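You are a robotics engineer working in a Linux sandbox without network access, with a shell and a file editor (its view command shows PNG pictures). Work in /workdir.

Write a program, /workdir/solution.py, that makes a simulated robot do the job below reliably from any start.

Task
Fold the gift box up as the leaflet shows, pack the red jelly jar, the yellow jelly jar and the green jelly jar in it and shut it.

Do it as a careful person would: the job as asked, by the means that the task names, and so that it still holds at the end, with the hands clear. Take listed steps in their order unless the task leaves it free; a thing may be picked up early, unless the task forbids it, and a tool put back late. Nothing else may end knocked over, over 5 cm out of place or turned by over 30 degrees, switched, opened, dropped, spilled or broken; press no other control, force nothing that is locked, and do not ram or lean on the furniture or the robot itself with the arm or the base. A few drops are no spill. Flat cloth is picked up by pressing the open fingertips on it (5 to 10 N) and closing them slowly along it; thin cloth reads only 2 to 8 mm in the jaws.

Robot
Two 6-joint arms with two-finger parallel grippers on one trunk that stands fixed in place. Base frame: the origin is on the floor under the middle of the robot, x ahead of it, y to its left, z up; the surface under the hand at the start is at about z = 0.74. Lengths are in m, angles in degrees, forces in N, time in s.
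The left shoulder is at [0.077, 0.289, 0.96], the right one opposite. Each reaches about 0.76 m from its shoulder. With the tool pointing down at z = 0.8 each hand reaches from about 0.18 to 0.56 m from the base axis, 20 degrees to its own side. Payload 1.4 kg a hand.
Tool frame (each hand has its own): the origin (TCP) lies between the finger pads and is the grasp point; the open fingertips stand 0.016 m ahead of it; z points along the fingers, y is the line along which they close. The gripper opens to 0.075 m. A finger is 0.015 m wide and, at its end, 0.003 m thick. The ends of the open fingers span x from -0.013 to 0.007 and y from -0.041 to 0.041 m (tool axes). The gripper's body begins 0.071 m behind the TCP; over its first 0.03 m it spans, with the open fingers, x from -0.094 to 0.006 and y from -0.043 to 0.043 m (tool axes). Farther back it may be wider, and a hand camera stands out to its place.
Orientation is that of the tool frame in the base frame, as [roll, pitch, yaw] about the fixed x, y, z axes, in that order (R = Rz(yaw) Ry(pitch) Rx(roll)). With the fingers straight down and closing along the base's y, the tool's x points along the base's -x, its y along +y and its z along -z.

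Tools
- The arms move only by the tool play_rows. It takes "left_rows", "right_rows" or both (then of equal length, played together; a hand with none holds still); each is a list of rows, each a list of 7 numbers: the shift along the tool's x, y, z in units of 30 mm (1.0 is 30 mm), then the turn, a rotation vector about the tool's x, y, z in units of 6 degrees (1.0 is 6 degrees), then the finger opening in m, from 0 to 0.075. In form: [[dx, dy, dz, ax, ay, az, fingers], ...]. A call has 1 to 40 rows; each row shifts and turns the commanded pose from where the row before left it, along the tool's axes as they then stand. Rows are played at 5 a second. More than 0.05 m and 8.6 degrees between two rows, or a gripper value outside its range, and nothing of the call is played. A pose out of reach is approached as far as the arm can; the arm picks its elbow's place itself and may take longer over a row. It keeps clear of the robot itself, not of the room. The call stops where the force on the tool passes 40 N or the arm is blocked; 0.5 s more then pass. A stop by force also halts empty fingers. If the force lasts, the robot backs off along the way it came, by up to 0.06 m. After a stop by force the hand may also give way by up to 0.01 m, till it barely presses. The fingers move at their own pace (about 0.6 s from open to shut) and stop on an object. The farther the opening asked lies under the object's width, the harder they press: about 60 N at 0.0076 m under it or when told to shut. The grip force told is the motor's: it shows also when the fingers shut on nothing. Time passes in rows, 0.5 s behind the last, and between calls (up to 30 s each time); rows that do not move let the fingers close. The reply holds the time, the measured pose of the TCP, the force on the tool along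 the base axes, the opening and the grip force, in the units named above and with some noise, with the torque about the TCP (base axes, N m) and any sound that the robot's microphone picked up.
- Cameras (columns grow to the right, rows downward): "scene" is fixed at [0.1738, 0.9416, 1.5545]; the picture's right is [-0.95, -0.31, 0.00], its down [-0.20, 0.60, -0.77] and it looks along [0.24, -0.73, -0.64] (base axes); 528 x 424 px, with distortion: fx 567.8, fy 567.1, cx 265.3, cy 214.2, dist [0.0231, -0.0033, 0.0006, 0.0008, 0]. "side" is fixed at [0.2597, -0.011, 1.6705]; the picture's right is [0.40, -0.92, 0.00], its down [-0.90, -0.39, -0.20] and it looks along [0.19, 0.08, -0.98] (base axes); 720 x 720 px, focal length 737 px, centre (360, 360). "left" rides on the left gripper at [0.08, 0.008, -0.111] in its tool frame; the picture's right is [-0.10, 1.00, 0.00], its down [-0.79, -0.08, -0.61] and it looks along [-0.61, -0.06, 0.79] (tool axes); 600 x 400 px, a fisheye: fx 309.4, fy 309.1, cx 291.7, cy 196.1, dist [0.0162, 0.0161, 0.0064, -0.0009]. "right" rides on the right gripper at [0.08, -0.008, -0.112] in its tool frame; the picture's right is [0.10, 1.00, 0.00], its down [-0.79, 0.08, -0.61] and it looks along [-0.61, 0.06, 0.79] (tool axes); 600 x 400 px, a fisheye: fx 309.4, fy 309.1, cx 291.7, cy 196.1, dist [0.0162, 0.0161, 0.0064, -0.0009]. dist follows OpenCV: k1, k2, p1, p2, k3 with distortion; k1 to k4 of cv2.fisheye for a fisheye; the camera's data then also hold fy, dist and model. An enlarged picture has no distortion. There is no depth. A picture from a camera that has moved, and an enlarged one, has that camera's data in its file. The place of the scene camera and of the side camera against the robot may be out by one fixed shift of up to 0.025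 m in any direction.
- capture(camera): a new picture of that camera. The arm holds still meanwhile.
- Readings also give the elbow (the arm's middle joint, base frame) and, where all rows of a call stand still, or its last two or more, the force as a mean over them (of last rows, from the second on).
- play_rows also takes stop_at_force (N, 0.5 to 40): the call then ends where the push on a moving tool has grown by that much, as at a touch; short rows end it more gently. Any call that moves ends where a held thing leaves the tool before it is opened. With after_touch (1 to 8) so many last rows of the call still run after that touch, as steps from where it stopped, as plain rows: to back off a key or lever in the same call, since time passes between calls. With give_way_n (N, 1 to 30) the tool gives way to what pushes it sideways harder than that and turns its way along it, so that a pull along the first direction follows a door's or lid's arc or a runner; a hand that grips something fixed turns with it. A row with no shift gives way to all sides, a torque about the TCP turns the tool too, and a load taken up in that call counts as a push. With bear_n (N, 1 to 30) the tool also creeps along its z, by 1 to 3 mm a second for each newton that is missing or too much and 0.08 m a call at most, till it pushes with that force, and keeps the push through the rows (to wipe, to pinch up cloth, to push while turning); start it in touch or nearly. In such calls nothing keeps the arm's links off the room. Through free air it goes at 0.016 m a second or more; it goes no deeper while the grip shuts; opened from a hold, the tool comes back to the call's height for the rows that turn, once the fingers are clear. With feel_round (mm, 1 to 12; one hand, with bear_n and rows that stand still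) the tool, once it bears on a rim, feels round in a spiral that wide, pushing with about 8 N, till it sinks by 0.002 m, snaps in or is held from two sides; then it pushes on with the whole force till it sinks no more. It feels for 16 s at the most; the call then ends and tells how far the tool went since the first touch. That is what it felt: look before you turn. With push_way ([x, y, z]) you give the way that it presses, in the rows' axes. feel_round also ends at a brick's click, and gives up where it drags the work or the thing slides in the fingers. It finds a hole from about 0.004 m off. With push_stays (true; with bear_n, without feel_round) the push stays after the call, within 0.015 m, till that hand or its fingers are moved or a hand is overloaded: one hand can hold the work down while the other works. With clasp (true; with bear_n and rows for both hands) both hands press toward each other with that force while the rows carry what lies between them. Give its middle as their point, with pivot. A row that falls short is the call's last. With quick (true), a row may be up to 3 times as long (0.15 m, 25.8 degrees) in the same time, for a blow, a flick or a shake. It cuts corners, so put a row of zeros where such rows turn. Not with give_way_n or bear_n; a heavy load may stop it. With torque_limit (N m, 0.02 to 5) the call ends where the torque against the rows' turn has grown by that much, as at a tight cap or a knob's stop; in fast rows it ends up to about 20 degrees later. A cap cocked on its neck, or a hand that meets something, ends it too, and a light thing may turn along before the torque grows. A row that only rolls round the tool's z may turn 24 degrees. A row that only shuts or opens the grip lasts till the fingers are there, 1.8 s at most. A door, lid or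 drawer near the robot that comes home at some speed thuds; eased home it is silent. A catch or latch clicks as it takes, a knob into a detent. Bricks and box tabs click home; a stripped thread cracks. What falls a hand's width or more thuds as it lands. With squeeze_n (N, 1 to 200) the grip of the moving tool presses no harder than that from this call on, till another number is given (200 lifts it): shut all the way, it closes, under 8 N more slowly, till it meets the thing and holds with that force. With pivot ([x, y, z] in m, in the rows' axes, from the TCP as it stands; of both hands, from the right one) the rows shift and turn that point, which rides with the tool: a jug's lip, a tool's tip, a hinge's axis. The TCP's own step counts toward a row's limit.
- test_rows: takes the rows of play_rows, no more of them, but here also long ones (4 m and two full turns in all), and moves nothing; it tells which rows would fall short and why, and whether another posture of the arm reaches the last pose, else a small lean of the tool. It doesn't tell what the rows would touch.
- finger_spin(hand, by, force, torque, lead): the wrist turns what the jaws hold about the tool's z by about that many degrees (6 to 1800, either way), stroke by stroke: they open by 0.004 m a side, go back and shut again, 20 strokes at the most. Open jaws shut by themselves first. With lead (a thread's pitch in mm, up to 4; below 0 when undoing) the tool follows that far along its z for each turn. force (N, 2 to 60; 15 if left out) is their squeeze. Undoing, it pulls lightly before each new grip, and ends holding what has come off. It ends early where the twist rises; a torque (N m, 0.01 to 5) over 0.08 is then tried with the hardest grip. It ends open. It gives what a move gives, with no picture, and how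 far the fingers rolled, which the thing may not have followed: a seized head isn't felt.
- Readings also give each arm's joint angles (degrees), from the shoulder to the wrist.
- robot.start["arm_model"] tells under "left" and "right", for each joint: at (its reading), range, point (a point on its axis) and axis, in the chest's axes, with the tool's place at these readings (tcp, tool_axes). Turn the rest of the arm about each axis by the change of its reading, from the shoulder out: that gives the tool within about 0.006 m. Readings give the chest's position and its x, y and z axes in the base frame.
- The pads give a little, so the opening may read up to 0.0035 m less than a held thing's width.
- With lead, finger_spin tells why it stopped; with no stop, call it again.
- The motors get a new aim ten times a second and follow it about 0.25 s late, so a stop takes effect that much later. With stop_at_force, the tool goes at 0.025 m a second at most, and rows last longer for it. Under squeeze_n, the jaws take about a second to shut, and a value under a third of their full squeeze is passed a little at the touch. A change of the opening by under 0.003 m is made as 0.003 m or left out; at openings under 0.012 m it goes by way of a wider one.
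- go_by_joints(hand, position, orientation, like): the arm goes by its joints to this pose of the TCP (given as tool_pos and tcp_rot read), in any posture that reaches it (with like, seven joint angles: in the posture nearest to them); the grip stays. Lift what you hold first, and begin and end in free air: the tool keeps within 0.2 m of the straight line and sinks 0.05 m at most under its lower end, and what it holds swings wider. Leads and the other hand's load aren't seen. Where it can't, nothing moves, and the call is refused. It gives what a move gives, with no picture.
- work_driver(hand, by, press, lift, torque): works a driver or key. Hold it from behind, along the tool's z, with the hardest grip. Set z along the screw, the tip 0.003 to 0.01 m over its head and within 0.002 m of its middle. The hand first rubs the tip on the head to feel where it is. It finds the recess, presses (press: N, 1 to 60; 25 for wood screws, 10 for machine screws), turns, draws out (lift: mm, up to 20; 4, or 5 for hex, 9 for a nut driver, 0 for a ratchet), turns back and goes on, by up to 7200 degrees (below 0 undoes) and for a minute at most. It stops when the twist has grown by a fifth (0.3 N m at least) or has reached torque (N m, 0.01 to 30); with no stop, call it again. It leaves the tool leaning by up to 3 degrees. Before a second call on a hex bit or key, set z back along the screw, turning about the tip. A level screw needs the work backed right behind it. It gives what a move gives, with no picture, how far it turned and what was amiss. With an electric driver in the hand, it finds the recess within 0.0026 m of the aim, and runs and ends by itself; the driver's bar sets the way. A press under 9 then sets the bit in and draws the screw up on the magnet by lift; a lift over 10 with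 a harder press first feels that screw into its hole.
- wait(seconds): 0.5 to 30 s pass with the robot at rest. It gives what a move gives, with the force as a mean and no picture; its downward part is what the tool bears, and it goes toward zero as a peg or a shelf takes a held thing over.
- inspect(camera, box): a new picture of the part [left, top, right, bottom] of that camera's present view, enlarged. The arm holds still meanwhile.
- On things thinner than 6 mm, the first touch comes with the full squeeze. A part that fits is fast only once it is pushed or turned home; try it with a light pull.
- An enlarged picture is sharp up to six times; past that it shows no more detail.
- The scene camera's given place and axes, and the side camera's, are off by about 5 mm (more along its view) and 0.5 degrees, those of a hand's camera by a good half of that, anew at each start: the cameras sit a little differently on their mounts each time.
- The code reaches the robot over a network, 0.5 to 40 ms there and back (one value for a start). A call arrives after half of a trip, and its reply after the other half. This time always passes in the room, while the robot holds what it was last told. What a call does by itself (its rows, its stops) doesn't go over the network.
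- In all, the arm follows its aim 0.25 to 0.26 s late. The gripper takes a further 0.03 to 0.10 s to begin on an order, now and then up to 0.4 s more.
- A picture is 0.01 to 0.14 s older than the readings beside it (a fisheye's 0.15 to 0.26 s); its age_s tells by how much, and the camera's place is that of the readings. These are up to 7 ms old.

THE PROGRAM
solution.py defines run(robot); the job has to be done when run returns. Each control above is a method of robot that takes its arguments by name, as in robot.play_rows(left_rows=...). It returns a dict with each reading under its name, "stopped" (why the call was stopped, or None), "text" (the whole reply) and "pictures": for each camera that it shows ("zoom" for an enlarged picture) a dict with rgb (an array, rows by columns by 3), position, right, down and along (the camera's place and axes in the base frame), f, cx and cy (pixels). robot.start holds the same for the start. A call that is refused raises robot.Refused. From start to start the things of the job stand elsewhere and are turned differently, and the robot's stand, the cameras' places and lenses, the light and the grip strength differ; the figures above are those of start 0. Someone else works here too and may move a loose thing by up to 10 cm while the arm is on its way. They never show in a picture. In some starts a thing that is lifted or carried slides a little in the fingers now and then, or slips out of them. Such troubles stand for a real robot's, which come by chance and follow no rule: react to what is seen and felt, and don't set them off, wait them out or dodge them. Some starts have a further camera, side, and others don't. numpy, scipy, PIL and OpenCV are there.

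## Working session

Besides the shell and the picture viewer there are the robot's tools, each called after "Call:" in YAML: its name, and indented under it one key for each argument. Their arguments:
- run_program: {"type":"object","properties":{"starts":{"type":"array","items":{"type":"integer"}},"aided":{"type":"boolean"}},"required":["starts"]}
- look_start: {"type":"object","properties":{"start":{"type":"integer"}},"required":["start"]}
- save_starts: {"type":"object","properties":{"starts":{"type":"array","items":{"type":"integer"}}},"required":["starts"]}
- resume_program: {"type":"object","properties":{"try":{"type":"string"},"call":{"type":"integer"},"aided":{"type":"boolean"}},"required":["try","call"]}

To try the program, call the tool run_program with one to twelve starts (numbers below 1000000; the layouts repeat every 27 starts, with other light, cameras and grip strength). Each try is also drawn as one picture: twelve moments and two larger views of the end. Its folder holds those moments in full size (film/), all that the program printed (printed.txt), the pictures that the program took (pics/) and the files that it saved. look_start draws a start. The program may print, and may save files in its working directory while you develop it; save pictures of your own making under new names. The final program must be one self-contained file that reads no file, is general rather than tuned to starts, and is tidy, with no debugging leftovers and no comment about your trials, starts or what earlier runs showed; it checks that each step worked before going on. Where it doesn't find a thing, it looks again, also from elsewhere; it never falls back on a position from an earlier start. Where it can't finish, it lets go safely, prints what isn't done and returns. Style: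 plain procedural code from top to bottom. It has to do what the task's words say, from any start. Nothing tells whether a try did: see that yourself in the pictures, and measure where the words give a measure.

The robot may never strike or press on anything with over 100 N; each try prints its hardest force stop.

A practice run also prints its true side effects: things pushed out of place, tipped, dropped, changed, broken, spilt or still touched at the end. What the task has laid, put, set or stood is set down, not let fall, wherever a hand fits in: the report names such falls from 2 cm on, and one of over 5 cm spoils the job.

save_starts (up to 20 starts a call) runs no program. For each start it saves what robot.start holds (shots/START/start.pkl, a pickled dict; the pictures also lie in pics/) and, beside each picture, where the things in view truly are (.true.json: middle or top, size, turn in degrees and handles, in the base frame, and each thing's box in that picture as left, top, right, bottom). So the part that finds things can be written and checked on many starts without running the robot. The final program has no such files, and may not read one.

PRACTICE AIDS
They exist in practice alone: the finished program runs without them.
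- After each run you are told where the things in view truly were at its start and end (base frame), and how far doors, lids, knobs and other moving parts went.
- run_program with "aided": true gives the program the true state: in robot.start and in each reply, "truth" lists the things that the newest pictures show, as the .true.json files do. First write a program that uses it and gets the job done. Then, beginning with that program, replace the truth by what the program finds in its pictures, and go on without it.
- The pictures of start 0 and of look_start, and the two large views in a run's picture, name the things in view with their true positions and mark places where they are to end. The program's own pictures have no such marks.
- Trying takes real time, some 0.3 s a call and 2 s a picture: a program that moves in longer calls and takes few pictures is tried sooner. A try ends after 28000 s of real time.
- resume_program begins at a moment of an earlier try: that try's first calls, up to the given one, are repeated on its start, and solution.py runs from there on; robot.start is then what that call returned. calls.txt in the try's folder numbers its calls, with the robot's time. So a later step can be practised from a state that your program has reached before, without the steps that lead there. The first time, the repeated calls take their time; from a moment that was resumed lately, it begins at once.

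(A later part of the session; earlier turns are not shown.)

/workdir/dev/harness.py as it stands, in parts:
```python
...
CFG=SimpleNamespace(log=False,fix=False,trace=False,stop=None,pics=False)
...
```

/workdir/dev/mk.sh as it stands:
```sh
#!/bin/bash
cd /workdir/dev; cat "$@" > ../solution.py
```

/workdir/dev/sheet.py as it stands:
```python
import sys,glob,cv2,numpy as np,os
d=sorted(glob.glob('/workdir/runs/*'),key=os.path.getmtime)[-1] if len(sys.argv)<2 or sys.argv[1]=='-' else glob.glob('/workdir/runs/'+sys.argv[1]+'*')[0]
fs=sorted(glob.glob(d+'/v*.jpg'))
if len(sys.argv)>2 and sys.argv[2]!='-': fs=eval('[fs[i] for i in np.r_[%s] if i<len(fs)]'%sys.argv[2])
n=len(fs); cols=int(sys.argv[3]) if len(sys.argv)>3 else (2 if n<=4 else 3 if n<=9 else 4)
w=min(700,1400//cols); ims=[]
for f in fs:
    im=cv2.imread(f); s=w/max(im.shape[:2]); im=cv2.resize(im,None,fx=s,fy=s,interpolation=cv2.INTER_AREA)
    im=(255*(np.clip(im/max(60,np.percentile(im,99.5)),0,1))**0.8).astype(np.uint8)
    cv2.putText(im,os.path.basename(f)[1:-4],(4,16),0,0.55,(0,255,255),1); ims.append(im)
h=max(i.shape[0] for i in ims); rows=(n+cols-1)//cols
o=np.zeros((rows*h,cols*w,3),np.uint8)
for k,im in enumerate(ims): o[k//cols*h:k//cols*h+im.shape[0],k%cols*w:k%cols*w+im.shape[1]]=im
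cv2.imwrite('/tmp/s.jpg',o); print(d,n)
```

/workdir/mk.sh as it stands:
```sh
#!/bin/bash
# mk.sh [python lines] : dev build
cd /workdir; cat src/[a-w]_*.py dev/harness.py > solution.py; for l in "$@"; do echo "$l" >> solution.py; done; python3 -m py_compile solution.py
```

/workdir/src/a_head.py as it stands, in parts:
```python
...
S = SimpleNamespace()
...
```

```bash
cd /workdir && cut -c1-200 runs/103_start10/printed.txt | head -60
```

```text
resumed 100_start10_412 757.6_265.6_403.7_993.3_273.5_-393.9_991.7 757.6_265.4_403.5_993.2_273.6_-394.1_991.6
      413 hold_front:1236 r [ 57. -48. 242.] lag[-1.  3.  2.] F[1. 0. 0.] o40.1
      414 hover:328 r [ 59. -50. 120.] lag[1. 1. 1.] F[0. 1. 1.] o40.1
      415 hover:329 r [ 60. -52.  76.] lag[ 2. -1.  2.] F[-0.  0.  1.] o40.1
      416 hold_front:1238 r [ 57. -52.  38.] lag[-1. -1. -1.] F[-1. -0.  1.] o40.1
      417 hold_front:1239 r [ 57. -52.  37.] lag[-1. -1. -2.] F[-1. -0.  1.] o1.7
      418 roll_side:1355 r [ 62. -47.  42.] lag[ 2.  2. -1.] F[ 2.  1. -1.] o1.7
      419 hover:328 l [-228.    2.   65.] lag[-2.  1. -1.] F[0. 1. 0.] o0.0
      420 hover:329 l [-225.    1.   10.] lag[ 1.  1. -0.] F[-1.  0.  1.] o0.0
      421 roll_side:1357 l [-137.    2.    7.] lag[ 0.  1. -0.] F[-1. -0. -1.] o0.0
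      422 roll_side:1358 l [-137.   -5.    6.] lag[-0.  3.  1.] F[ 0. -1.  0.] o0.0 r [ 57. -47.  39.] lag[-4.  4.  3.] F[-0. -1.  1.] o1.7
      423 roll_side:1359 l [-96.   4.  52.] lag[-2.  3.  0.] F[-0.  0. -2.] o0.0
   ! 424 close_sides:1764/roll_side:1962/roll_side:1360 ['stopped in row 33 (left hand): the force on the tool passed its limit at 44 N (the readings are from after the stop); the commanded pose is no
Trying again, as a move was cut short (stopped in row 33 (left hand): the force on the tool passed its limit at 44 N (the readings are from after the stop); the commanded pose is now the measured one)
#28 take_stock fr=79 bk=84 top-=42 inner-=54 | c [469.  36.] -92.3 | bkE-=85 | err [-0.5  1.5] -0.3 wing+-5 top--34 inner-+35 sh 0.99 4s
      @439 t807
      440 hold_front:1236 r [ 52. -54. 240.] lag[-6.  4. -0.] F[1. 0. 0.] o40.1
      441 hover:328 r [ 55. -59. 115.] lag[-3. -2. -3.] F[ 0. -0.  2.] o40.1
      442 hover:329 r [ 54. -59.  71.] lag[-4. -1. -2.] F[1. 0. 0.] o40.1
      443 hold_front:1238 r [ 59. -59.  36.] lag[ 1. -1. -3.] F[1. 0. 0.] o40.1
      444 hold_front:1239 r [ 58. -57.  37.] lag[-0.  0. -2.] F[-1. -0.  1.] o1.7
      445 roll_side:1355 r [ 64. -57.  39.] lag[ 4.  0. -3.] F[ 1.  1. -0.] o1.7
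      446 hover:328 l [-229.    6.   69.] lag[-3.  5.  4.] F[-1. -1.  0.] o0.0
      447 hover:329 l [-229.    4.   12.] lag[-3.  3.  2.] F[-1. -0.  0.] o0.0
      448 roll_side:1357 l [-140.    0.    7.] lag[-3. -1. -0.] F[ 1.  0. -1.] o0.0
      449 roll_side:1358 l [-139.   -8.    4.] lag[-2. -1. -2.] F[ 1. -1. -1.] o0.0 r [ 59. -56.  37.] lag[-2.  3.  2.] F[-1. -1.  1.] o1.7
      450 roll_side:1359 l [-96.   0.  50.] lag[-2. -1. -1.] F[ 0.  1. -1.] o0.0
      451 roll_side:1360 l [-67.  29.  46.] lag[29. 35. 34.] F[-14.   2.  32.] o31.9
      452 clinch:1968 l [-67.  29.  46.] lag[29. 35. 34.] F[-13.   1.  30.] o31.2
      roll_side:1361/clinch:1968 fr=84 bk=92 frE-=98 bkE-=130 wing-=-3 outer-=91 top-=-12 inner-=124 | c [493.  27.] -96.1 l F[-13.   1.  30.] o31.2
      454 clinch:1370 l [-71.  30.  45.] lag[25. 37. 33.] F[-13.   0.  30.] o24.5
      clinch:1969/clinch:1370 lid=-2 frE-=95 bkE-=112 inner-=133 | c [494.  27.] -96.3 l F[-13.   0.  30.] o24.5
   ! 456 s:1764/roll_side:1962/roll_side:1361/clinch:1969/clinch:1371 ['stopped in row 1 (left hand): the held thing left the tool; the commanded pose is now the measured one']
      457 clinch:1371 l [-90.  -1.  15.] lag[6. 6. 3.] F[ 1. -4.  4.] o5.8
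      clinch:1969/clinch:1371 fr=86 frE-=90 bkE-=90 wing-=-1 top-=56 inner-=124 | c [478.  38.] -92.4 l F[ 1. -4.  4.] o5.8
      459 clinch:1373 l [-90.  -3.  11.] lag[10. 41. 26.] F[-1.  0. 21.] o6.0
      clinch:1969/clinch:1373 top-=60 inner-=120 | c [477.  38.] -92.4 l F[-1.  0. 21.] o6.0
      461 clinch:1373 l [-90.  -3.   5.] lag[14. 54. 29.] F[ 2. -1. 23.] o6.0
      clinch:1969/clinch:1373 top-=64 inner-=116 | c [477.  38.] -92.3 l F[ 2. -1. 23.] o6.0
      463 clinch:1376 l [-91.   1.   9.] lag[-1.  4.  4.] F[ 0. -0. -0.] o6.0
      clinch:1969/clinch:1376  | c [478.  39.] -92.4 l F[ 0. -0. -0.] o6.0
      465 clinch:1377 l [-91.   2.  10.] lag[-1.  5.  4.] F[-0. -1. -1.] o30.0
      clinch:1969/clinch:1377 top-=54 inner-=114 | c [478.  38.] -92.2 l F[-0. -1. -1.] o30.0
      467 withdraw:300 l [-95. -54.  68.] lag[-5. -5. -3.] F[ 1.  0. -0.] o30.0
      clinch:1378/withdraw:300 bk=87 bkE-=87 outer-=52 top-=22 inner-=77 | c [473.  40.] -91.4 l F[ 1.  0. -0.] o30.0
#29 roll_side  | c [474.  38.] -92.0 |  | err [-0.1  0.9] -0.1 wing+-5 top-+26 inner--25 sh 0.98 
      @478 t877
                                                                                                                                                                                                        
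```

```bash
cd /workdir && ./mk.sh && echo ok
```

```text
ok
```

Call:
run_program:
  starts: [1,5,6,7,10]
  aided: true

```text
start 1: the program ran to its end; ended at 700 s after 372 calls; force stops 2, the hardest at 42 N; side effects: none; picture: runs/104_start1/film.png
truly, at the start (base frame, m): gift box middle [0.377, 0.115, 0.741], turned -95.0 degrees; red jelly jar middle [0.525, -0.103, 0.761], turned 81.0 degrees; gift box inside top [0.381, 0.115, 0.742], turned -95.0 degrees; yellow jelly jar middle [0.586, -0.174, 0.761], turned -56.0 degrees; green jelly jar middle [0.445, -0.146, 0.761], turned 115.0 degrees; gift box front wall middle [0.298, 0.122, 0.741], turned to -0.0 degrees (shut 90.0, open 0.0); gift box right inner wall middle [0.363, -0.066, 0.741], turned to -0.0 degrees (shut 90.0, open 0.0); gift box left front ear middle [0.308, 0.232, 0.741], turned to -0.0 degrees (shut 90.0, open 0.0); gift box right wall top middle [0.365, -0.035, 0.741], turned to -0.0 degrees (shut 90.0, open 0.0); gift box left outer wall middle [0.387, 0.235, 0.741], turned to -0.0 degrees (shut 90.0, open 0.0); gift box left wall top middle [0.389, 0.266, 0.741], turned to -0.0 degrees (shut 90.0, open 0.0); gift box right outer wall middle [0.368, -0.004, 0.741], turned to -0.0 degrees (shut 90.0, open 0.0); gift box right front ear middle [0.29, 0.011, 0.741], turned to -0.0 degrees (shut 90.0, open 0.0); gift box back wall middle [0.457, 0.109, 0.741], turned to -0.0 degrees (shut 90.0, open 0.0); gift box left inner wall middle [0.391, 0.297, 0.741], turned to -0.0 degrees (shut 90.0, open 0.0); gift box left back ear middle [0.464, 0.22, 0.741], turned to 0.0 degrees (shut 90.0, open 0.0)
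truly, at the end (base frame, m): gift box middle [0.459, 0.128, 0.741], turned -124.0 degrees; red jelly jar middle [0.593, -0.116, 0.761], turned 48.0 degrees; gift box inside top [0.463, 0.125, 0.742], turned -124.0 degrees; yellow jelly jar middle [0.586, -0.174, 0.761], turned -56.0 degrees; green jelly jar middle [0.517, -0.181, 0.761], turned 108.0 degrees; gift box tuck flap middle [0.421, 0.154, 0.864], turned to -54.4 degrees (shut 90.0, open 0.0); gift box left front ear middle [0.47, 0.254, 0.766], turned to -7.5 degrees (shut 90.0, open 0.0); gift box front wall middle [0.41, 0.161, 0.768], turned to 72.4 degrees (shut 90.0, open 0.0); gift box left lid wing middle [0.52, 0.212, 0.819], turned to -0.2 degrees (shut 90.0, open 0.0); gift box lid middle [0.463, 0.125, 0.819], turned to 66.2 degrees (shut 90.0, open 0.0); gift box left outer wall middle [0.526, 0.227, 0.741], turned to -0.0 degrees (shut 90.0, open 0.0); gift box left wall top middle [0.544, 0.253, 0.741], turned to 0.7 degrees (shut 90.0, open 0.0); gift box left inner wall middle [0.561, 0.278, 0.741], turned to 0.0 degrees (shut 90.0, open 0.0); gift box right front ear middle [0.365, 0.066, 0.772], turned to 46.3 degrees (shut 90.0, open 0.0); gift box right lid wing middle [0.402, 0.045, 0.808], turned to 33.1 degrees (shut 90.0, open 0.0); gift box left back ear middle [0.563, 0.191, 0.768], turned to -0.4 degrees (shut 90.0, open 0.0)
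truly, parts that move: gift box front wall turns from 90 (shut) to 0 (open) degrees: -0 at the start, -0 to 146.3 on the way, 72.4 at the end; gift box right inner wall turns from 90 (shut) to 0 (open) degrees: -0 at the start, -0 to 0.8 on the way, 0.5 at the end; gift box left front ear turns from 90 (shut) to 0 (open) degrees: -0 at the start, -19.4 to 0.5 on the way, -7.5 at the end; gift box right wall top turns from 90 (shut) to 0 (open) degrees: -0 at the start, -0 to 1.3 on the way, 0.7 at the end; gift box left outer wall turns from 90 (shut) to 0 (open) degrees: -0 at the start, -0 to 2.3 on the way, -0 at the end; gift box left wall top turns from 90 (shut) to 0 (open) degrees: -0 at the start, -0 to 0.8 on the way, 0.7 at the end; gift box right outer wall turns from 90 (shut) to 0 (open) degrees: -0 at the start, -1.3 to 2.2 on the way, 0.1 at the end; gift box right front ear turns from 90 (shut) to 0 (open) degrees: -0 at the start, -19.4 to 85.9 on the way, 46.3 at the end
 t675
Trying again, as the left hand cannot reach [0.442 0.208 0.812].
#24 take_stock  | c [460. 127.] -124.2 |  | err [1.2 1.2] -0.2 tuck+56 wing+-42 sh 0.90 2s
      @371 t697
NOT DONE: the right ears are not folded in ['run', 'close_sides', 'until']
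fr=72 bk=91 lid=66 tuck=-54 frE+=46 bkE+=26 wing+=33 outer+=0 top+=1 inner+=0 frE-=-8 bkE-=-1 wing-=-0 outer-=0 top-=-0 inner-=-0
cpu 40 real 453

start 5: the program ran to its end; ended at 927 s after 473 calls; force stops 2, the hardest at 42 N; side effects: none; picture: runs/104_start5/film.png
truly, at the start (base frame, m): gift box middle [0.433, 0.043, 0.741], turned -86.0 degrees; red jelly jar middle [0.265, -0.132, 0.761], turned -5.0 degrees; gift box inside top [0.437, 0.044, 0.742], turned -86.0 degrees; yellow jelly jar middle [0.517, -0.223, 0.761], turned -99.0 degrees; green jelly jar middle [0.581, -0.099, 0.761], turned 67.0 degrees; gift box left front ear middle [0.347, 0.148, 0.741], turned to -0.0 degrees (shut 90.0, open 0.0); gift box front wall middle [0.353, 0.038, 0.741], turned to -0.0 degrees (shut 90.0, open 0.0); gift box left outer wall middle [0.424, 0.163, 0.741], turned to -0.0 degrees (shut 90.0, open 0.0); gift box left wall top middle [0.422, 0.194, 0.741], turned to 0.1 degrees (shut 90.0, open 0.0); gift box right front ear middle [0.362, -0.073, 0.741], turned to -0.0 degrees (shut 90.0, open 0.0); gift box left inner wall middle [0.42, 0.225, 0.741], turned to 0.1 degrees (shut 90.0, open 0.0); gift box right inner wall middle [0.445, -0.138, 0.741], turned to -0.0 degrees (shut 90.0, open 0.0); gift box right wall top middle [0.443, -0.108, 0.741], turned to -0.0 degrees (shut 90.0, open 0.0); gift box left back ear middle [0.503, 0.159, 0.741], turned to 0.0 degrees (shut 90.0, open 0.0); gift box back wall middle [0.512, 0.049, 0.741], turned to -0.0 degrees (shut 90.0, open 0.0); gift box right outer wall middle [0.441, -0.076, 0.741], turned to 0.0 degrees (shut 90.0, open 0.0)
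truly, at the end (base frame, m): gift box middle [0.492, 0.009, 0.741], turned -102.0 degrees; red jelly jar middle [0.526, -0.183, 0.761], turned -58.0 degrees; gift box inside top [0.496, 0.009, 0.742], turned -102.0 degrees; yellow jelly jar middle [0.58, -0.177, 0.761], turned -96.0 degrees; green jelly jar middle [0.592, -0.113, 0.761], turned 65.0 degrees; gift box right inner wall middle [0.454, -0.168, 0.743], turned to 1.0 degrees (shut 90.0, open 0.0); gift box right wall top middle [0.46, -0.138, 0.742], turned to 1.0 degrees (shut 90.0, open 0.0); gift box left wall top middle [0.519, 0.132, 0.791], turned to 22.2 degrees (shut 90.0, open 0.0); gift box left inner wall middle [0.515, 0.112, 0.812], turned to 60.4 degrees (shut 90.0, open 0.0); gift box right lid wing middle [0.535, -0.094, 0.851], turned to 62.4 degrees (shut 90.0, open 0.0); gift box left front ear middle [0.482, 0.101, 0.769], turned to 92.1 degrees (shut 90.0, open 0.0); gift box right outer wall middle [0.467, -0.108, 0.741], turned to 0.6 degrees (shut 90.0, open 0.0); gift box right front ear middle [0.445, -0.07, 0.769], turned to 91.5 degrees (shut 90.0, open 0.0); gift box left outer wall middle [0.515, 0.115, 0.765], turned to 54.6 degrees (shut 90.0, open 0.0); cross bar middle [0.408, 0.739, 0.748], turned 0.0 degrees
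truly, parts that move: gift box left front ear turns from 90 (shut) to 0 (open) degrees: -0 at the start, -25.4 to 166.2 on the way, 92.1 at the end; gift box front wall turns from 90 (shut) to 0 (open) degrees: -0 at the start, -0 to 148.3 on the way, 88.6 at the end; gift box left outer wall turns from 90 (shut) to 0 (open) degrees: -0 at the start, -0 to 93.1 on the way, 54.6 at the end; gift box left wall top turns from 90 (shut) to 0 (open) degrees: 0.1 at the start, -5 to 56.8 on the way, 22.2 at the end; gift box right front ear turns from 90 (shut) to 0 (open) degrees: -0 at the start, -25.4 to 165.8 on the way, 91.5 at the end; gift box left inner wall turns from 90 (shut) to 0 (open) degrees: 0.1 at the start, 0 to 126.7 on the way, 60.4 at the end; gift box right inner wall turns from 90 (shut) to 0 (open) degrees: -0 at the start, -0 to 1.1 on the way, 1 at the end; gift box right wall top turns from 90 (shut) to 0 (open) degrees: -0 at the start, -0 to 1.2 on the way, 1 at the end
863
#30 roll_side fr=89 outer-=55 top-=22 inner-=60 | c [492.   5.] -102.5 |  | err [0.1 0.6] -0.1 bk+3 lid-5 tuck+6 wing+-59 wing-+14 top-+11 inner--10 sh 0.89 
      @472 t924
NOT DONE: the left side wall is not locked ['run', 'close_sides', 'until']
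fr=89 bk=73 lid=-1 tuck=15 frE+=92 bkE+=88 wing+=62 outer+=1 top+=1 inner+=1 frE-=92 bkE-=78 wing-=62 outer-=55 top-=22 inner-=60
cpu 70 real 665

start 6: the program ran to its end; ended at 737 s after 398 calls; force stops 1, the hardest at 43 N; side effects: green jelly jar was let fall 4 cm into its place; picture: runs/104_start6/film.png
truly, at the start (base frame, m): gift box middle [0.412, 0.061, 0.741], turned -83.0 degrees; red jelly jar middle [0.427, -0.188, 0.761], turned 118.0 degrees; gift box inside top [0.416, 0.061, 0.742], turned -83.0 degrees; yellow jelly jar middle [0.366, -0.116, 0.761], turned 71.0 degrees; green jelly jar middle [0.601, -0.216, 0.761], turned -92.0 degrees; gift box front wall middle [0.333, 0.05, 0.741], turned to -0.0 degrees (shut 90.0, open 0.0); gift box left front ear middle [0.32, 0.16, 0.741], turned to -0.0 degrees (shut 90.0, open 0.0); gift box right inner wall middle [0.436, -0.12, 0.741], turned to -0.0 degrees (shut 90.0, open 0.0); gift box left outer wall middle [0.397, 0.179, 0.741], turned to 0.0 degrees (shut 90.0, open 0.0); gift box right wall top middle [0.432, -0.09, 0.741], turned to -0.0 degrees (shut 90.0, open 0.0); gift box left wall top middle [0.393, 0.211, 0.741], turned to -0.0 degrees (shut 90.0, open 0.0); gift box right front ear middle [0.349, -0.059, 0.741], turned to -0.0 degrees (shut 90.0, open 0.0); gift box right outer wall middle [0.428, -0.058, 0.741], turned to 0.0 degrees (shut 90.0, open 0.0); gift box left inner wall middle [0.389, 0.241, 0.741], turned to -0.0 degrees (shut 90.0, open 0.0); gift box back wall middle [0.492, 0.071, 0.741], turned to 0.0 degrees (shut 90.0, open 0.0); gift box left back ear middle [0.476, 0.18, 0.741], turned to -0.0 degrees (shut 90.0, open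 0.0)
truly, at the end (base frame, m): gift box middle [0.401, 0.107, 0.741], turned -112.0 degrees; red jelly jar middle [0.512, -0.184, 0.761], turned 115.0 degrees; gift box inside top [0.404, 0.105, 0.742], turned -112.0 degrees; yellow jelly jar middle [0.588, -0.117, 0.761], turned 44.0 degrees; green jelly jar middle [0.568, -0.183, 0.761], turned -89.0 degrees; gift box left front ear middle [0.39, 0.23, 0.768], turned to -8.2 degrees (shut 90.0, open 0.0); gift box left inner wall middle [0.468, 0.276, 0.742], turned to -0.0 degrees (shut 90.0, open 0.0); gift box left lid wing middle [0.494, 0.181, 0.85], turned to 0.5 degrees (shut 90.0, open 0.0); gift box left wall top middle [0.456, 0.247, 0.741], turned to -0.0 degrees (shut 90.0, open 0.0); gift box left outer wall middle [0.445, 0.218, 0.741], turned to 0.5 degrees (shut 90.0, open 0.0); gift box front wall middle [0.352, 0.126, 0.77], turned to 87.4 degrees (shut 90.0, open 0.0); gift box tuck flap middle [0.463, 0.082, 0.924], turned to -2.1 degrees (shut 90.0, open 0.0); gift box left back ear middle [0.491, 0.19, 0.768], turned to -0.8 degrees (shut 90.0, open 0.0); gift box lid middle [0.456, 0.085, 0.849], turned to -0.9 degrees (shut 90.0, open 0.0); cross bar middle [0.458, 0.639, 0.748], turned 0.0 degrees; gift box right inner wall middle [0.334, -0.063, 0.742], turned to 0.7 degrees (shut 90.0, open 0.0)
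truly, parts that move: gift box front wall turns from 90 (shut) to 0 (open) degrees: -0 at the start, -0 to 146.7 on the way, 87.4 at the end; gift box left front ear turns from 90 (shut) to 0 (open) degrees: -0 at the start, -20.8 to 0.4 on the way, -8.2 at the end; gift box right inner wall turns from 90 (shut) to 0 (open) degrees: -0 at the start, -0 to 0.8 on the way, 0.7 at the end; gift box left outer wall turns from 90 (shut) to 0 (open) degrees: 0 at the start, -0.1 to 0.8 on the way, 0.5 at the end; gift box right wall top turns from 90 (shut) to 0 (open) degrees: -0 at the start, -0 to 1.2 on the way, 0.9 at the end; gift box left wall top turns from 90 (shut) to 0 (open) degrees: -0 at the start, -0 to -0 on the way, -0 at the end; gift box right front ear turns from 90 (shut) to 0 (open) degrees: -0 at the start, -20.8 to 169 on the way, 100.1 at the end; gift box right outer wall turns from 90 (shut) to 0 (open) degrees: 0 at the start, -0.2 to 0.6 on the way, -0 at the end
+=61 | c [398. 106.] -111.0 |  | err [1.4 0.8] -0.2  sh 0.99 2s
      @375 t681
#27 fold_ears wing+=64 | c [404. 108.] -111.6 |  | err [1.1 0.4] -0.1  sh 0.99 4s
      @397 t734
NOT DONE: the right ears are not folded in ['run', 'close_sides', 'until']
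fr=87 bk=86 lid=-1 tuck=-2 frE+=100 bkE+=54 wing+=64 outer+=-0 top+=1 inner+=1 frE-=-8 bkE-=-1 wing-=0 outer-=0 top-=-0 inner-=-0
cpu 30 real 475

start 7: the program ran to its end; ended at 827 s after 423 calls; force stops 0; side effects: none; picture: runs/104_start7/film.png
truly, at the start (base frame, m): gift box middle [0.503, 0.073, 0.741], turned 0.0 degrees; red jelly jar middle [0.437, -0.158, 0.761], turned -177.0 degrees; gift box inside top [0.503, 0.077, 0.742], turned 0.0 degrees; yellow jelly jar middle [0.372, -0.193, 0.761], turned -75.0 degrees; green jelly jar middle [0.565, -0.156, 0.761], turned 11.0 degrees; gift box left inner wall middle [0.321, 0.073, 0.741], turned to -0.0 degrees (shut 90.0, open 0.0); gift box left wall top middle [0.352, 0.073, 0.741], turned to -0.0 degrees (shut 90.0, open 0.0); gift box left outer wall middle [0.383, 0.073, 0.741], turned to 0.0 degrees (shut 90.0, open 0.0); gift box left back ear middle [0.393, 0.151, 0.741], turned to -0.0 degrees (shut 90.0, open 0.0); gift box left front ear middle [0.392, -0.005, 0.741], turned to -0.0 degrees (shut 90.0, open 0.0); gift box left lid wing middle [0.4, 0.233, 0.741], turned to -0.0 degrees (shut 90.0, open 0.0); gift box front wall middle [0.503, -0.007, 0.741], turned to -0.0 degrees (shut 90.0, open 0.0); gift box back wall middle [0.503, 0.153, 0.741], turned to 0.0 degrees (shut 90.0, open 0.0); gift box lid middle [0.504, 0.232, 0.741], turned to -0.0 degrees (shut 90.0, open 0.0); gift box tuck flap middle [0.504, 0.307, 0.741], turned to 0.0 degrees (shut 90.0, open 0.0); gift box right front ear middle [0.614, -0.006, 0.741], turned to -0.0 degrees (shut 90.0, open 0.0)
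truly, at the end (base frame, m): gift box middle [0.428, 0.034, 0.741], turned -89.0 degrees; red jelly jar middle [0.516, -0.189, 0.761], turned 177.0 degrees; gift box inside top [0.432, 0.034, 0.742], turned -89.0 degrees; yellow jelly jar middle [0.593, -0.119, 0.761], turned -91.0 degrees; green jelly jar middle [0.582, -0.19, 0.761], turned 7.0 degrees; gift box left inner wall middle [0.424, 0.216, 0.742], turned to -0.0 degrees (shut 90.0, open 0.0); gift box left wall top middle [0.425, 0.185, 0.741], turned to 0.7 degrees (shut 90.0, open 0.0); gift box left front ear middle [0.397, 0.121, 0.769], turned to 92.4 degrees (shut 90.0, open 0.0); gift box left outer wall middle [0.426, 0.154, 0.741], turned to 0.1 degrees (shut 90.0, open 0.0); gift box left lid wing middle [0.502, 0.129, 0.848], turned to 61.6 degrees (shut 90.0, open 0.0); gift box right inner wall middle [0.432, -0.148, 0.742], turned to 0.7 degrees (shut 90.0, open 0.0); gift box left back ear middle [0.469, 0.123, 0.775], turned to 90.6 degrees (shut 90.0, open 0.0); cross bar middle [0.408, 0.689, 0.748], turned 0.0 degrees; gift box right wall top middle [0.432, -0.117, 0.741], turned to 0.7 degrees (shut 90.0, open 0.0); gift box right outer wall middle [0.431, -0.086, 0.741], turned to 0.3 degrees (shut 90.0, open 0.0); gift box right front ear middle [0.4, -0.052, 0.769], turned to 96.5 degrees (shut 90.0, open 0.0)
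truly, parts that move: gift box left inner wall turns from 90 (shut) to 0 (open) degrees: -0 at the start, -0 to -0 on the way, -0 at the end; gift box left wall top turns from 90 (shut) to 0 (open) degrees: -0 at the start, -0 to 0.8 on the way, 0.7 at the end; gift box left outer wall turns from 90 (shut) to 0 (open) degrees: 0 at the start, 0 to 2.3 on the way, 0.1 at the end; gift box left back ear turns from 90 (shut) to 0 (open) degrees: -0 at the start, -9.6 to 164.7 on the way, 90.6 at the end; gift box left front ear turns from 90 (shut) to 0 (open) degrees: -0 at the start, -22.8 to 167.4 on the way, 92.4 at the end; gift box left lid wing turns from 90 (shut) to 0 (open) degrees: -0 at the start, -0 to 61.8 on the way, 61.6 at the end; gift box front wall turns from 90 (shut) to 0 (open) degrees: -0 at the start, -0 to 147.4 on the way, 88.1 at the end; gift box back wall turns from 90 (shut) to 0 (open) degrees: 0 at the start, -0.1 to 145.3 on the way, 64.3 at the end
-0.4  0.4] 0.2 bkE++4 wing+-104 wing--37 sh 0.85 
      @407 t794
#29 straighten_back  | c [427.  39.] -88.4 |  | err [-0.5  0.1] 0.3 bkE++4 wing+-104 wing--37 sh 0.86 
      @422 t826
NOT DONE: the back wall does not stand ['run', 'close_sides', 'until']
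fr=88 bk=66 lid=3 tuck=-2 frE+=96 bkE+=87 wing+=69 outer+=0 top+=1 inner+=1 frE-=92 bkE-=91 wing-=62 outer-=0 top-=1 inner-=-0
cpu 47 real 563

start 10: the program ran to its end; ended at 1061 s after 553 calls; force stops 2, the hardest at 41 N; side effects: none; picture: runs/104_start10/film.png
truly, at the start (base frame, m): gift box middle [0.501, 0.097, 0.741], turned -130.0 degrees; red jelly jar middle [0.408, -0.158, 0.761], turned -5.0 degrees; gift box inside top [0.504, 0.094, 0.742], turned -130.0 degrees; yellow jelly jar middle [0.517, -0.159, 0.761], turned -148.0 degrees; green jelly jar middle [0.659, -0.159, 0.761], turned -140.0 degrees; gift box right front ear middle [0.369, 0.062, 0.741], turned to -0.0 degrees (shut 90.0, open 0.0); gift box front wall middle [0.44, 0.148, 0.741], turned to -0.0 degrees (shut 90.0, open 0.0); gift box right outer wall middle [0.423, 0.005, 0.741], turned to 0.0 degrees (shut 90.0, open 0.0); gift box right wall top middle [0.403, -0.019, 0.741], turned to -0.0 degrees (shut 90.0, open 0.0); gift box right inner wall middle [0.383, -0.043, 0.741], turned to -0.0 degrees (shut 90.0, open 0.0); gift box left front ear middle [0.512, 0.232, 0.741], turned to -0.0 degrees (shut 90.0, open 0.0); gift box right back ear middle [0.489, -0.039, 0.741], turned to -0.0 degrees (shut 90.0, open 0.0); gift box back wall middle [0.562, 0.045, 0.741], turned to 0.0 degrees (shut 90.0, open 0.0); gift box left outer wall middle [0.578, 0.188, 0.741], turned to 0.0 degrees (shut 90.0, open 0.0); gift box left wall top middle [0.598, 0.212, 0.741], turned to -0.0 degrees (shut 90.0, open 0.0); gift box left inner wall middle [0.618, 0.236, 0.741], turned to -0.0 degrees (shut 90.0, open 0.0)
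truly, at the end (base frame, m): gift box middle [0.455, 0.04, 0.741], turned -91.0 degrees; red jelly jar middle [0.593, -0.115, 0.761], turned -23.0 degrees; gift box inside top [0.459, 0.04, 0.742], turned -91.0 degrees; yellow jelly jar middle [0.515, -0.183, 0.761], turned -152.0 degrees; green jelly jar middle [0.578, -0.179, 0.761], turned -170.0 degrees; gift box left inner wall middle [0.457, 0.171, 0.782], turned to 13.4 degrees (shut 90.0, open 0.0); gift box left wall top middle [0.458, 0.187, 0.756], turned to 96.7 degrees (shut 90.0, open 0.0); gift box left front ear middle [0.426, 0.128, 0.77], turned to 93.5 degrees (shut 90.0, open 0.0); gift box left outer wall middle [0.457, 0.16, 0.748], turned to 13.0 degrees (shut 90.0, open 0.0); gift box left lid wing middle [0.519, 0.132, 0.851], turned to 62.7 degrees (shut 90.0, open 0.0); gift box right inner wall middle [0.452, -0.141, 0.742], turned to 0.7 degrees (shut 90.0, open 0.0); gift box left back ear middle [0.493, 0.129, 0.773], turned to 88.6 degrees (shut 90.0, open 0.0); gift box right wall top middle [0.452, -0.111, 0.741], turned to 0.8 degrees (shut 90.0, open 0.0); gift box right front ear middle [0.423, -0.045, 0.77], turned to 96.9 degrees (shut 90.0, open 0.0); gift box right outer wall middle [0.453, -0.08, 0.741], turned to 0.4 degrees (shut 90.0, open 0.0); gift box right lid wing middle [0.515, -0.052, 0.851], turned to 64.7 degrees (shut 90.0, open 0.0)
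truly, parts that move: gift box right front ear turns from 90 (shut) to 0 (open) degrees: -0 at the start, -27.7 to 168.2 on the way, 96.9 at the end; gift box front wall turns from 90 (shut) to 0 (open) degrees: -0 at the start, -0 to 149.7 on the way, 86.1 at the end; gift box right outer wall turns from 90 (shut) to 0 (open) degrees: 0 at the start, -0.1 to 3.3 on the way, 0.4 at the end; gift box right wall top turns from 90 (shut) to 0 (open) degrees: -0 at the start, -0 to 1.2 on the way, 0.8 at the end; gift box right inner wall turns from 90 (shut) to 0 (open) degrees: -0 at the start, -0 to 1.3 on the way, 0.7 at the end; gift box left front ear turns from 90 (shut) to 0 (open) degrees: -0 at the start, -27.7 to 167.7 on the way, 93.5 at the end; gift box right back ear turns from 90 (shut) to 0 (open) degrees: -0 at the start, -9.9 to 159.6 on the way, 87.3 at the end; gift box back wall turns from 90 (shut) to 0 (open) degrees: 0 at the start, -0.1 to 145.4 on the way, 74.7 at the end
ded pose is now the measured one).
#33 take_stock fr=86 bk=75 frE-=94 bkE-=89 | c [455.  38.] -91.2 |  | err [-0.   1.2] -0.2 lid-5 top--33 inner-+38 sh 0.97 5s
      @552 t1056
NOT DONE: the left side wall is not locked ['run', 'close_sides', 'until']
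fr=86 bk=75 lid=-1 tuck=-2 frE+=97 bkE+=87 wing+=65 outer+=0 top+=1 inner+=1 frE-=94 bkE-=89 wing-=63 outer-=13 top-=97 inner-=13
cpu 45 real 762
```

```bash
cd /workdir && grep -n -A30 "place_box" runs/104_start7/printed.txt | cut -c1-220 | head -30; cat dev/c5.py; diff <(sed -n 1,40p src_bak4/m_sides.py) <(sed -n 1,40p src/m_sides.py) | grep '^<'
```

```text
29:#21 place_box bk=83 | c [424.  41.] -90.6 |  | err [-0.9 -0.6] 0.1  sh 0.98 
30-      @283 t503
31-#22 fold_ears bk=79 lid=7 tuck=-3 frE+=92 bkE+=10 wing+=68 | c [425.  51.] -89.8 |  | err [-1.4 -3.3] 0.2 lid-4 tuck+7 wing+-90 sh 0.91 9s
32-      @305 t554
33-#23 fold_ears bk=69 frE+=97 bkE+=87 | c [424.  51.] -89.8 |  | err [-0.8 -2.1] 0.2 lid-3 tuck+7 bkE++3 wing+-104 sh 0.93 3s
34-      @327 t610
35:#24 place_box  | c [429.  40.] -89.6 |  | err [-0.5 -1.5] 0.2 lid-3 tuck+7 bkE++3 wing+-104 sh 0.92 
36-      @340 t634
37-#25 fold_ears bk=66 frE-=92 bkE-=91 wing-=62 | c [429.  37.] -89.7 |  | err [-0.8  0.3] 0.2 bkE++3 wing+-104 wing--37 sh 0.85 20s
38-      @362 t686
39-#26 straighten_back  | c [428.  37.] -89.4 |  | err [-0.2  0.1] 0.2 bkE++3 wing+-104 wing--37 sh 0.86 
40-      @377 t732
41-#27 straighten_back lid=3 | c [428.  38.] -88.9 |  | err [-1.2  0.1] 0.2 bkE++3 wing+-104 wing--37 sh 0.85 
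42-      @392 t763
43-#28 straighten_back  | c [427.  38.] -88.7 |  | err [-0.4  0.4] 0.2 bkE++4 wing+-104 wing--37 sh 0.85 
44-      @407 t794
45-#29 straighten_back  | c [427.  39.] -88.4 |  | err [-0.5  0.1] 0.3 bkE++4 wing+-104 wing--37 sh 0.86 
46-      @422 t826
47-NOT DONE: the back wall does not stand ['run', 'close_sides', 'until']
48-fr=88 bk=66 lid=3 tuck=-2 frE+=96 bkE+=87 wing+=69 outer+=0 top+=1 inner+=1 frE-=92 bkE-=91 wing-=62 outer-=0 top-=1 inner-=-0
49-cpu 47 real 563
50-                                                                                                                                                                                                                         
exec(open('/workdir/dev/clear.py').read())
arms(np.random.default_rng(0))
for a in S.arm.values(): a.offset*=0; a.shift*=0
IDX={n:i for i,n in enumerate(PANELS)}
def dp(FR,n,P):
    Q,t=FR[n]; L=(P-t)@Q; f=FENCES[IDX[n]]; return np.maximum((L[:,:2]@f[:,:2].T-f[:,2]).max(1),-19),L[:,2]
def ev(keys,behind=18,show=False,ik=True,tag=''):
    keys=np.array(keys,float); rows=[]
    for a,off,dx,dz in [(0,-behind,40,10),(0,-behind,0,0),(0,-behind/2,0,0)]+[(a,-1,0,0) for a in (0,10,20,30,45,60,75,90,110,135,163)]:
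        x,y,*st=[np.interp(a,keys[:,0],c) for c in keys.T[1:]]
        FR=panel_frames({**S.angle,'back ear+':a}); room=[]
        for hand in HANDS[0 if ik else 1:]:
            R=stance(hand,*st); e=END[hand]; fl='back ear'+MARK[hand]; RR,t=panel_frames({**S.angle,fl:a})[fl]
            place=on_box(*(RR@[e*x,y,off]+t+[e*dx,0,dz])); p=place-R@(corner(R,box_axes()@RR[:,2]) if off>-5 else TIP)
            if ik:
                q=solve(S.arm[hand],p,R,TCP); room.append(-1 if q is None else np.degrees(min((q-S.arm[hand].range[:,0]).min(),(S.arm[hand].range[:,1]-q).min(),q[2]-LEAST_BEND)))
        pl=cloud_box(p,R,'plate'); fi=cloud_box(p,R,'finger'); cam=cloud_box(p,R,'cam'); both=np.vstack([pl,fi,cam])
        o,h=dp(FR,'back ear+',fi); ear=np.maximum(o,-h)[CLOUD['finger'][:,2]<4].min()
        cj=min(np.hypot(np.maximum(np.hypot(*(both[:,:2]-in_box(j)[:2]).T)-20,0),np.maximum(both[:,2]-42,0)).min() for j in STORE)
        F2=panel_frames({**S.angle,'front ear+':86})
        rows.append([ear]+[np.hypot(np.maximum(o,0),h).min() for o,h in [dp(FR,n,both) for n in O]+[dp(F2,'front ear+',both)]]+[cj,np.vstack([pl,cam])[:,2].min(),min(room) if ik else 99])
    rows=np.array(rows).T
    if show:
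        print(tag,keys.astype(int).tolist())
        for n,r in zip(['self',*O,'fe86','jar','table','room'],rows):
            if r.min()<25: print('   %-11s'%n,np.int32(np.round(np.minimum(r,99))))
    return rows
O=('wing+','lid','back','front','front ear+')
np.set_printoptions(linewidth=200)
setup(back=85)
if __name__=='__main__':
    ev([(0,123,84,15,54,-20),(45,123,84,20,50,-23),(105,123,66,27,44,-28),(130,123,66,30,42,-30)],16,True,tag='now')
    ev([(0,125,84,-5,60,-5),(45,123,84,35,58,30),(100,123,70,42,48,0),(163,123,66,35,42,-25)],18,True,tag='rot')
    ev([(0,125,86,0,61,0),(45,123,84,35,56,20),(100,123,70,42,48,0),(163,123,66,40,42,-20)],18,True,tag='rot')
< def fold_flap(hand, flap, x, ys, stances, top, newtons, hold):
<     """Push an upright flap far past square and let it spring back; the point (x, y) and the stance change on the way."""
<     out, x = END[hand] * box_axes()[:, 0], END[hand] * x
<         R = blend(*(stance(hand, *s) for s in stances), angle / 130)
<         return pushing(hand, R, flap, x, np.interp(angle, [45, 105], ys), {flap: angle}, push)
<     place, R = on_panel(flap, [x, ys[0], -16], {flap: min(S.angle[flap], 0)})[0], stance(hand, *stances[0])
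<     play({hand: [via(hand, place + 0.08 * out + 0.06 * UP, R), via(hand, place + 0.04 * out + 0.01 * UP, R)]}, hold=SETTLE)
<     play({hand: [at(a) for a in range(top - 15, 50, -20)]}, step=0.015)
<     """With the other hand holding the box, fold in those ears at this hand's end that still stand out."""
<         fold_flap(hand, back, 123, (84, 66), [(15, 54, -20), (30, 42, -30)], 163, 1.2, 3)
<     if S.angle[front] < EAR_IN:
<         fold_flap(hand, front, 120.5, (-83, -83), [(0, 38, 0)] * 2, 163, 1.2, 3)
<     look(shift=0.015, folds={front: (86, -46, 115), back: (86, -46, 115), "back": (78, 55, 100), **nearby("front")})
< 
< 
< def straighten_back():
<     """Push the back wall upright again from behind the lid's wing."""
<     hold_front("right")
<     R, start = stance("left", 10, 40, 0), S.angle["back"] - 10
< 
```

```bash
cd /workdir && cat > dev/x7.py <<'EOF'
_ff=fold_flap
def fold_flap(hand,flap,*a):
    global play
    p0=play
    def stepwise(paths,**k):
        for i,w in enumerate(paths[hand]):
            p0({hand:[w]},**{**k,'hold':0})
            if S.robot.n>n0+22: raise SystemExit
    n0=S.robot.n; CFG.trace=True; CFG.pics=True; CFG.log=True; play=stepwise
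    try: _ff(hand,flap,*a)
    finally: play=p0; print(' '*2100)
    raise SystemExit
EOF
./mk.sh "$(cat dev/x7.py)"; cat dev/clear.py | head -40; cat v.sh
```

```text
exec(open('/workdir/dev/mock.py').read())
def boxpts(x0,x1,y0,y1,z0,z1,d=6):
    g=[np.linspace(a,b,max(2,int(abs(b-a)/d)+1)) for a,b in ((x0,x1),(y0,y1),(z0,z1))]
    P=np.stack(np.meshgrid(*g),-1).reshape(-1,3); return P[sum((P[:,i]==g[i][0])|(P[:,i]==g[i][-1]) for i in range(3))>=1]
def hand_cloud(gap=0):
    F=np.array(FINGER)[::-1]; f=[]
    for z in np.arange(-66,17,4.0):
        b,w=np.interp(z,F[:,0],F[:,1]),np.interp(z,F[:,0],F[:,2])
        for s in (1,-1):
            for x in np.linspace(b,6,max(3,int((6-b)/5))): f+=[(x,s*gap*500,z),(x,s*(gap*500+np.interp(x,[b,6],[3,w])),z)]
            f+=[(6,s*(gap*500+w/2),z)]
    return dict(finger=np.array(f),plate=boxpts(-97,7,-46,46,-90,-66),cam=boxpts(74,98,-12,12,-131,-107),body=boxpts(-32,32,-32,32,-200,-90,10))
CLOUD=hand_cloud()
def dist_panel(name,P,angles=None):
    R,t=panel_frames({**S.angle,**(angles or {})})[name]; L=(P-t)@R; f=FENCES[list(PANELS).index(name)]
    out=np.maximum((L[:,:2]@f[:,:2].T-f[:,2]).max(1),0); d=np.hypot(out,L[:,2]); return d
def cloud_box(p,R,part): return ((p+CLOUD[part]@R.T/1000)-[*S.centre,TABLE])@box_axes()*1000
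def setup(place=FOLDING_PLACE,**a):
    S.centre=place.copy(); S.yaw=-90; S.angle=dict.fromkeys(PANELS,0.0); S.angle.update(front=88,back=84,tuck=15); S.angle.update(a)
#!/bin/bash
cd /workdir; rm -f /tmp/s.jpg; python3 dev/sheet.py "$@" 2>&1 | tail -1
```

Call:
resume_program:
  try: "104_start7"
  call: 283
  aided: true

```text
start 7: the program ran to its end; ended at 582 s after 88 calls; force stops 1, the hardest at 43 N; side effects: gift front is still touched; gift right dust is still touched; gift right back ear is still touched; picture: runs/105_start7/film.png
truly, at the start (base frame, m): gift box middle [0.503, 0.073, 0.741], turned 0.0 degrees; red jelly jar middle [0.437, -0.158, 0.761], turned -177.0 degrees; gift box inside top [0.503, 0.077, 0.742], turned 0.0 degrees; yellow jelly jar middle [0.372, -0.193, 0.761], turned -75.0 degrees; green jelly jar middle [0.565, -0.156, 0.761], turned 11.0 degrees; gift box left inner wall middle [0.321, 0.073, 0.741], turned to -0.0 degrees (shut 90.0, open 0.0); gift box left wall top middle [0.352, 0.073, 0.741], turned to -0.0 degrees (shut 90.0, open 0.0); gift box left outer wall middle [0.383, 0.073, 0.741], turned to 0.0 degrees (shut 90.0, open 0.0); gift box left back ear middle [0.393, 0.151, 0.741], turned to -0.0 degrees (shut 90.0, open 0.0); gift box left front ear middle [0.392, -0.005, 0.741], turned to -0.0 degrees (shut 90.0, open 0.0); gift box left lid wing middle [0.4, 0.233, 0.741], turned to -0.0 degrees (shut 90.0, open 0.0); gift box front wall middle [0.503, -0.007, 0.741], turned to -0.0 degrees (shut 90.0, open 0.0); gift box back wall middle [0.503, 0.153, 0.741], turned to 0.0 degrees (shut 90.0, open 0.0); gift box lid middle [0.504, 0.232, 0.741], turned to -0.0 degrees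 (shut 90.0, open 0.0); gift box tuck flap middle [0.504, 0.307, 0.741], turned to 0.0 degrees (shut 90.0, open 0.0); gift box right front ear middle [0.614, -0.006, 0.741], turned to -0.0 degrees (shut 90.0, open 0.0)
truly, at the end (base frame, m): gift box middle [0.404, 0.109, 0.741], turned -109.0 degrees; red jelly jar middle [0.516, -0.189, 0.761], turned 177.0 degrees; gift box inside top [0.408, 0.107, 0.742], turned -109.0 degrees; yellow jelly jar middle [0.593, -0.119, 0.761], turned -91.0 degrees; green jelly jar middle [0.582, -0.19, 0.761], turned 7.0 degrees; gift box right back ear middle [0.401, 0.018, 0.767], turned to 94.2 degrees (shut 90.0, open 0.0); gift box left front ear middle [0.389, 0.231, 0.768], turned to -9.5 degrees (shut 90.0, open 0.0); gift box right outer wall middle [0.364, -0.004, 0.741], turned to 0.1 degrees (shut 90.0, open 0.0); gift box right wall top middle [0.353, -0.034, 0.741], turned to 1.1 degrees (shut 90.0, open 0.0); gift box front wall middle [0.356, 0.126, 0.77], turned to 90.4 degrees (shut 90.0, open 0.0); gift box right lid wing middle [0.407, 0.031, 0.849], turned to 119.0 degrees (shut 90.0, open 0.0); gift box right front ear middle [0.316, 0.023, 0.768], turned to -9.5 degrees (shut 90.0, open 0.0); gift box left outer wall middle [0.444, 0.222, 0.741], turned to 0.1 degrees (shut 90.0, open 0.0); gift box right inner wall middle [0.343, -0.063, 0.742], turned to 0.9 degrees (shut 90.0, open 0.0); gift box back wall middle [0.451, 0.092, 0.77], turned to 92.4 degrees (shut 90.0, open 0.0); gift box left wall top middle [0.454, 0.251, 0.741], turned to 0.0 degrees (shut 90.0, open 0.0)
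truly, parts that move: gift box left inner wall turns from 90 (shut) to 0 (open) degrees: -0 at the start, -0 to -0 on the way, -0 at the end; gift box left wall top turns from 90 (shut) to 0 (open) degrees: -0 at the start, -0 to -0 on the way, 0 at the end; gift box left outer wall turns from 90 (shut) to 0 (open) degrees: 0 at the start, 0 to 0.9 on the way, 0.1 at the end; gift box left back ear turns from 90 (shut) to 0 (open) degrees: -0 at the start, -9.6 to 0.1 on the way, -0.8 at the end; gift box left front ear turns from 90 (shut) to 0 (open) degrees: -0 at the start, -22.8 to 0.1 on the way, -9.5 at the end; gift box left lid wing turns from 90 (shut) to 0 (open) degrees: -0 at the start, -0 to 0.3 on the way, 0.3 at the end; gift box front wall turns from 90 (shut) to 0 (open) degrees: -0 at the start, -0 to 147.4 on the way, 90.4 at the end; gift box back wall turns from 90 (shut) to 0 (open) degrees: 0 at the start, -0.1 to 145.3 on the way, 92.4 at the end
0.4 r F[-4. -8.  6.] o0.0
      368 fold_flap:1290 r [90. 33. 35.] lag[10. 12.  5.] F[ 1. -4.  5.] o0.0
      fold_flap:1968/fold_flap:1290 lid=2 bkE+=91 wing+=124 | c [400. 111.] -110.0 r F[ 1. -4.  5.] o0.0
      370 fold_flap:1290 r [87. 37. 34.] lag[14. 14.  8.] F[-10. -10.  17.] o0.0
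      fold_flap:1968/fold_flap:1290 lid=-1 bkE+=94 wing+=119 | c [402. 113.] -109.1 r F[-10. -10.  17.] o0.0
```

```bash
cd /workdir && cut -c1-150 runs/105_start7/printed.txt | head -40; ./v.sh 105_start7 0:9 3
```

```text
resumed 104_start7_283 503.4_276.5_398.6_993.3_267.8_-400.1_990.7 503.4_276.4_398.4_993.2_267.8_-400.1_990.7
      289 fold_flap:1287 r [202.  79. 102.] lag[0. 4. 1.] F[-3.  1.  0.] o0.0
      fold_flap:1968/fold_flap:1287  | c [425.  41.] -91.2 r F[-3.  1.  0.] o0.0
      291 fold_flap:1287 r [161.  77.  45.] lag[-0.  1. -1.] F[ 0. -0.  1.] o0.0
      fold_flap:1968/fold_flap:1287  | c [425.  41.] -91.0 r F[ 0. -0.  1.] o0.0
      293 fold_flap:1289 r [122.  74.  31.] lag[-0. -1.  0.] F[-1.  0.  0.] o0.0
      fold_flap:1968/fold_flap:1289  | c [425.  41.] -91.1 r F[-1.  0.  0.] o0.0
      295 fold_flap:1290 r [123.  59.  33.] lag[0. 1. 0.] F[ 2. -1. -0.] o0.0
      fold_flap:1968/fold_flap:1290 lid=2 bkE+=3 | c [425.  41.] -91.2 r F[ 2. -1. -0.] o0.0
      297 fold_flap:1290 r [121.  50.  35.] lag[-0.  1.  0.] F[2. 0. 1.] o0.0
      fold_flap:1968/fold_flap:1290 fr=91 bk=91 bkE+=10 | c [424.  41.] -91.2 TILT 1 r F[2. 0. 1.] o0.0
      299 fold_flap:1290 r [121.  44.  36.] lag[ 2.  3. -0.] F[ 2. -0. -1.] o0.0
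      fold_flap:1968/fold_flap:1290 bk=98 bkE+=15 | c [423.  41.] -91.3 TILT 2 r F[ 2. -0. -1.] o0.0
      301 fold_flap:1290 r [120.  43.  37.] lag[ 7.  9. -1.] F[ 3. -2. -1.] o0.0
      fold_flap:1968/fold_flap:1290 bk=100 | c [421.  43.] -90.8 TILT 1 r F[ 3. -2. -1.] o0.0
      303 fold_flap:1290 r [118.  39.  37.] lag[13. 13. -0.] F[ 3. -3.  1.] o0.0
      fold_flap:1968/fold_flap:1290 bk=107 lid=-0 outer+=-3 top+=2 | c [421.  43.] -90.2 TILT 1 r F[ 3. -3.  1.] o0.0
      305 fold_flap:1290 r [116.  40.  37.] lag[16. 18.  4.] F[ 2. -8.  4.] o0.0
      fold_flap:1968/fold_flap:1290 lid=-3 wing+=36 | c [421.  47.] -89.3 TILT 1 r F[ 2. -8.  4.] o0.0
      307 fold_flap:1290 r [121.  50.  43.] lag[30. 26.  8.] F[  2. -23.   8.] o0.0
      fold_flap:1968/fold_flap:1290 bk=112 lid=-0 bkE+=4 wing+=62 outer+=-0 | c [423.  57.] -88.0 r F[  2. -23.   8.] o0.0
      309 fold_flap:1290 r [119.  63.  51.] lag[38. 39. 19.] F[  4. -31.  13.] o0.0
      fold_flap:1968/fold_flap:1290 bk=116 lid=-7 wing+=57 | c [424.  62.] -87.4 r F[  4. -31.  13.] o0.0
   ! 311 lose_sides:1759/fold_ears:1300/fold_flap:1968/fold_flap:1290 ['stopped in row 2 (right hand): the force on the tool passed its limit at 43 N 
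                                                                                                                                                      
Trying again, as a move was cut short (stopped in row 2 (right hand): the force on the tool passed its limit at 43 N (the readings are from after the 
      312 let_go:1669 l [-97. -62.  44.] lag[-16.  -6.   6.] F[-1.  0. -0.] o1.6
      come_clear:1679/let_go:1669 fr=93 bk=107 lid=2 wing+=40 | c [417.  81.] -86.6 TILT 1 l F[-1.  0. -0.] o1.6
      314 let_go:1670 l [-105.  -63.   42.] lag[-24.  -7.   4.] F[-0.  0.  0.] o34.6
      come_clear:1679/let_go:1670 fr=88 wing+=31 | c [415.  83.] -88.4 l F[-0.  0.  0.] o34.6
      316 withdraw:300 l [-128.  -60.   86.] lag[-20.  -3.   6.] F[ 1. -0. -1.] o34.6
      let_go:1671/withdraw:300 tuck=-3 wing+=28 | c [424.  86.] -94.5 l F[ 1. -0. -1.] o34.6
      318 let_go:1672 l [-114.  -55.  246.] lag[-6.  2.  6.] F[0. 1. 0.] o34.6
      come_clear:1679/let_go:1672  | c [429.  87.] -97.3 l F[0. 1. 0.] o34.6
      320 let_go:1669 r [99. 56. 46.] lag[ -8. -12.  -9.] F[-1. -0.  1.] o0.0
      come_clear:1679/let_go:1669 bk=110 | c [429.  88.] -97.3 r F[-1. -0.  1.] o0.0
      322 let_go:1670 r [98. 56. 46.] lag[ -9. -12.  -9.] F[-1. -0.  1.] o34.9
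      come_clear:1679/let_go:1670 bk=95 wing+=26 | c [401. 106.] -109.6 r F[-1. -0.  1.] o34.9
      324 withdraw:300 r [123.  24.  77.] lag[ -4. -12. -11.] F[ 1.  1. -0.] o34.9
      let_go:1671/withdraw:300 bk=86 | c [398. 107.] -111.5 r F[ 1.  1. -0.] o34.9
/workdir/runs/105_start7 9
```

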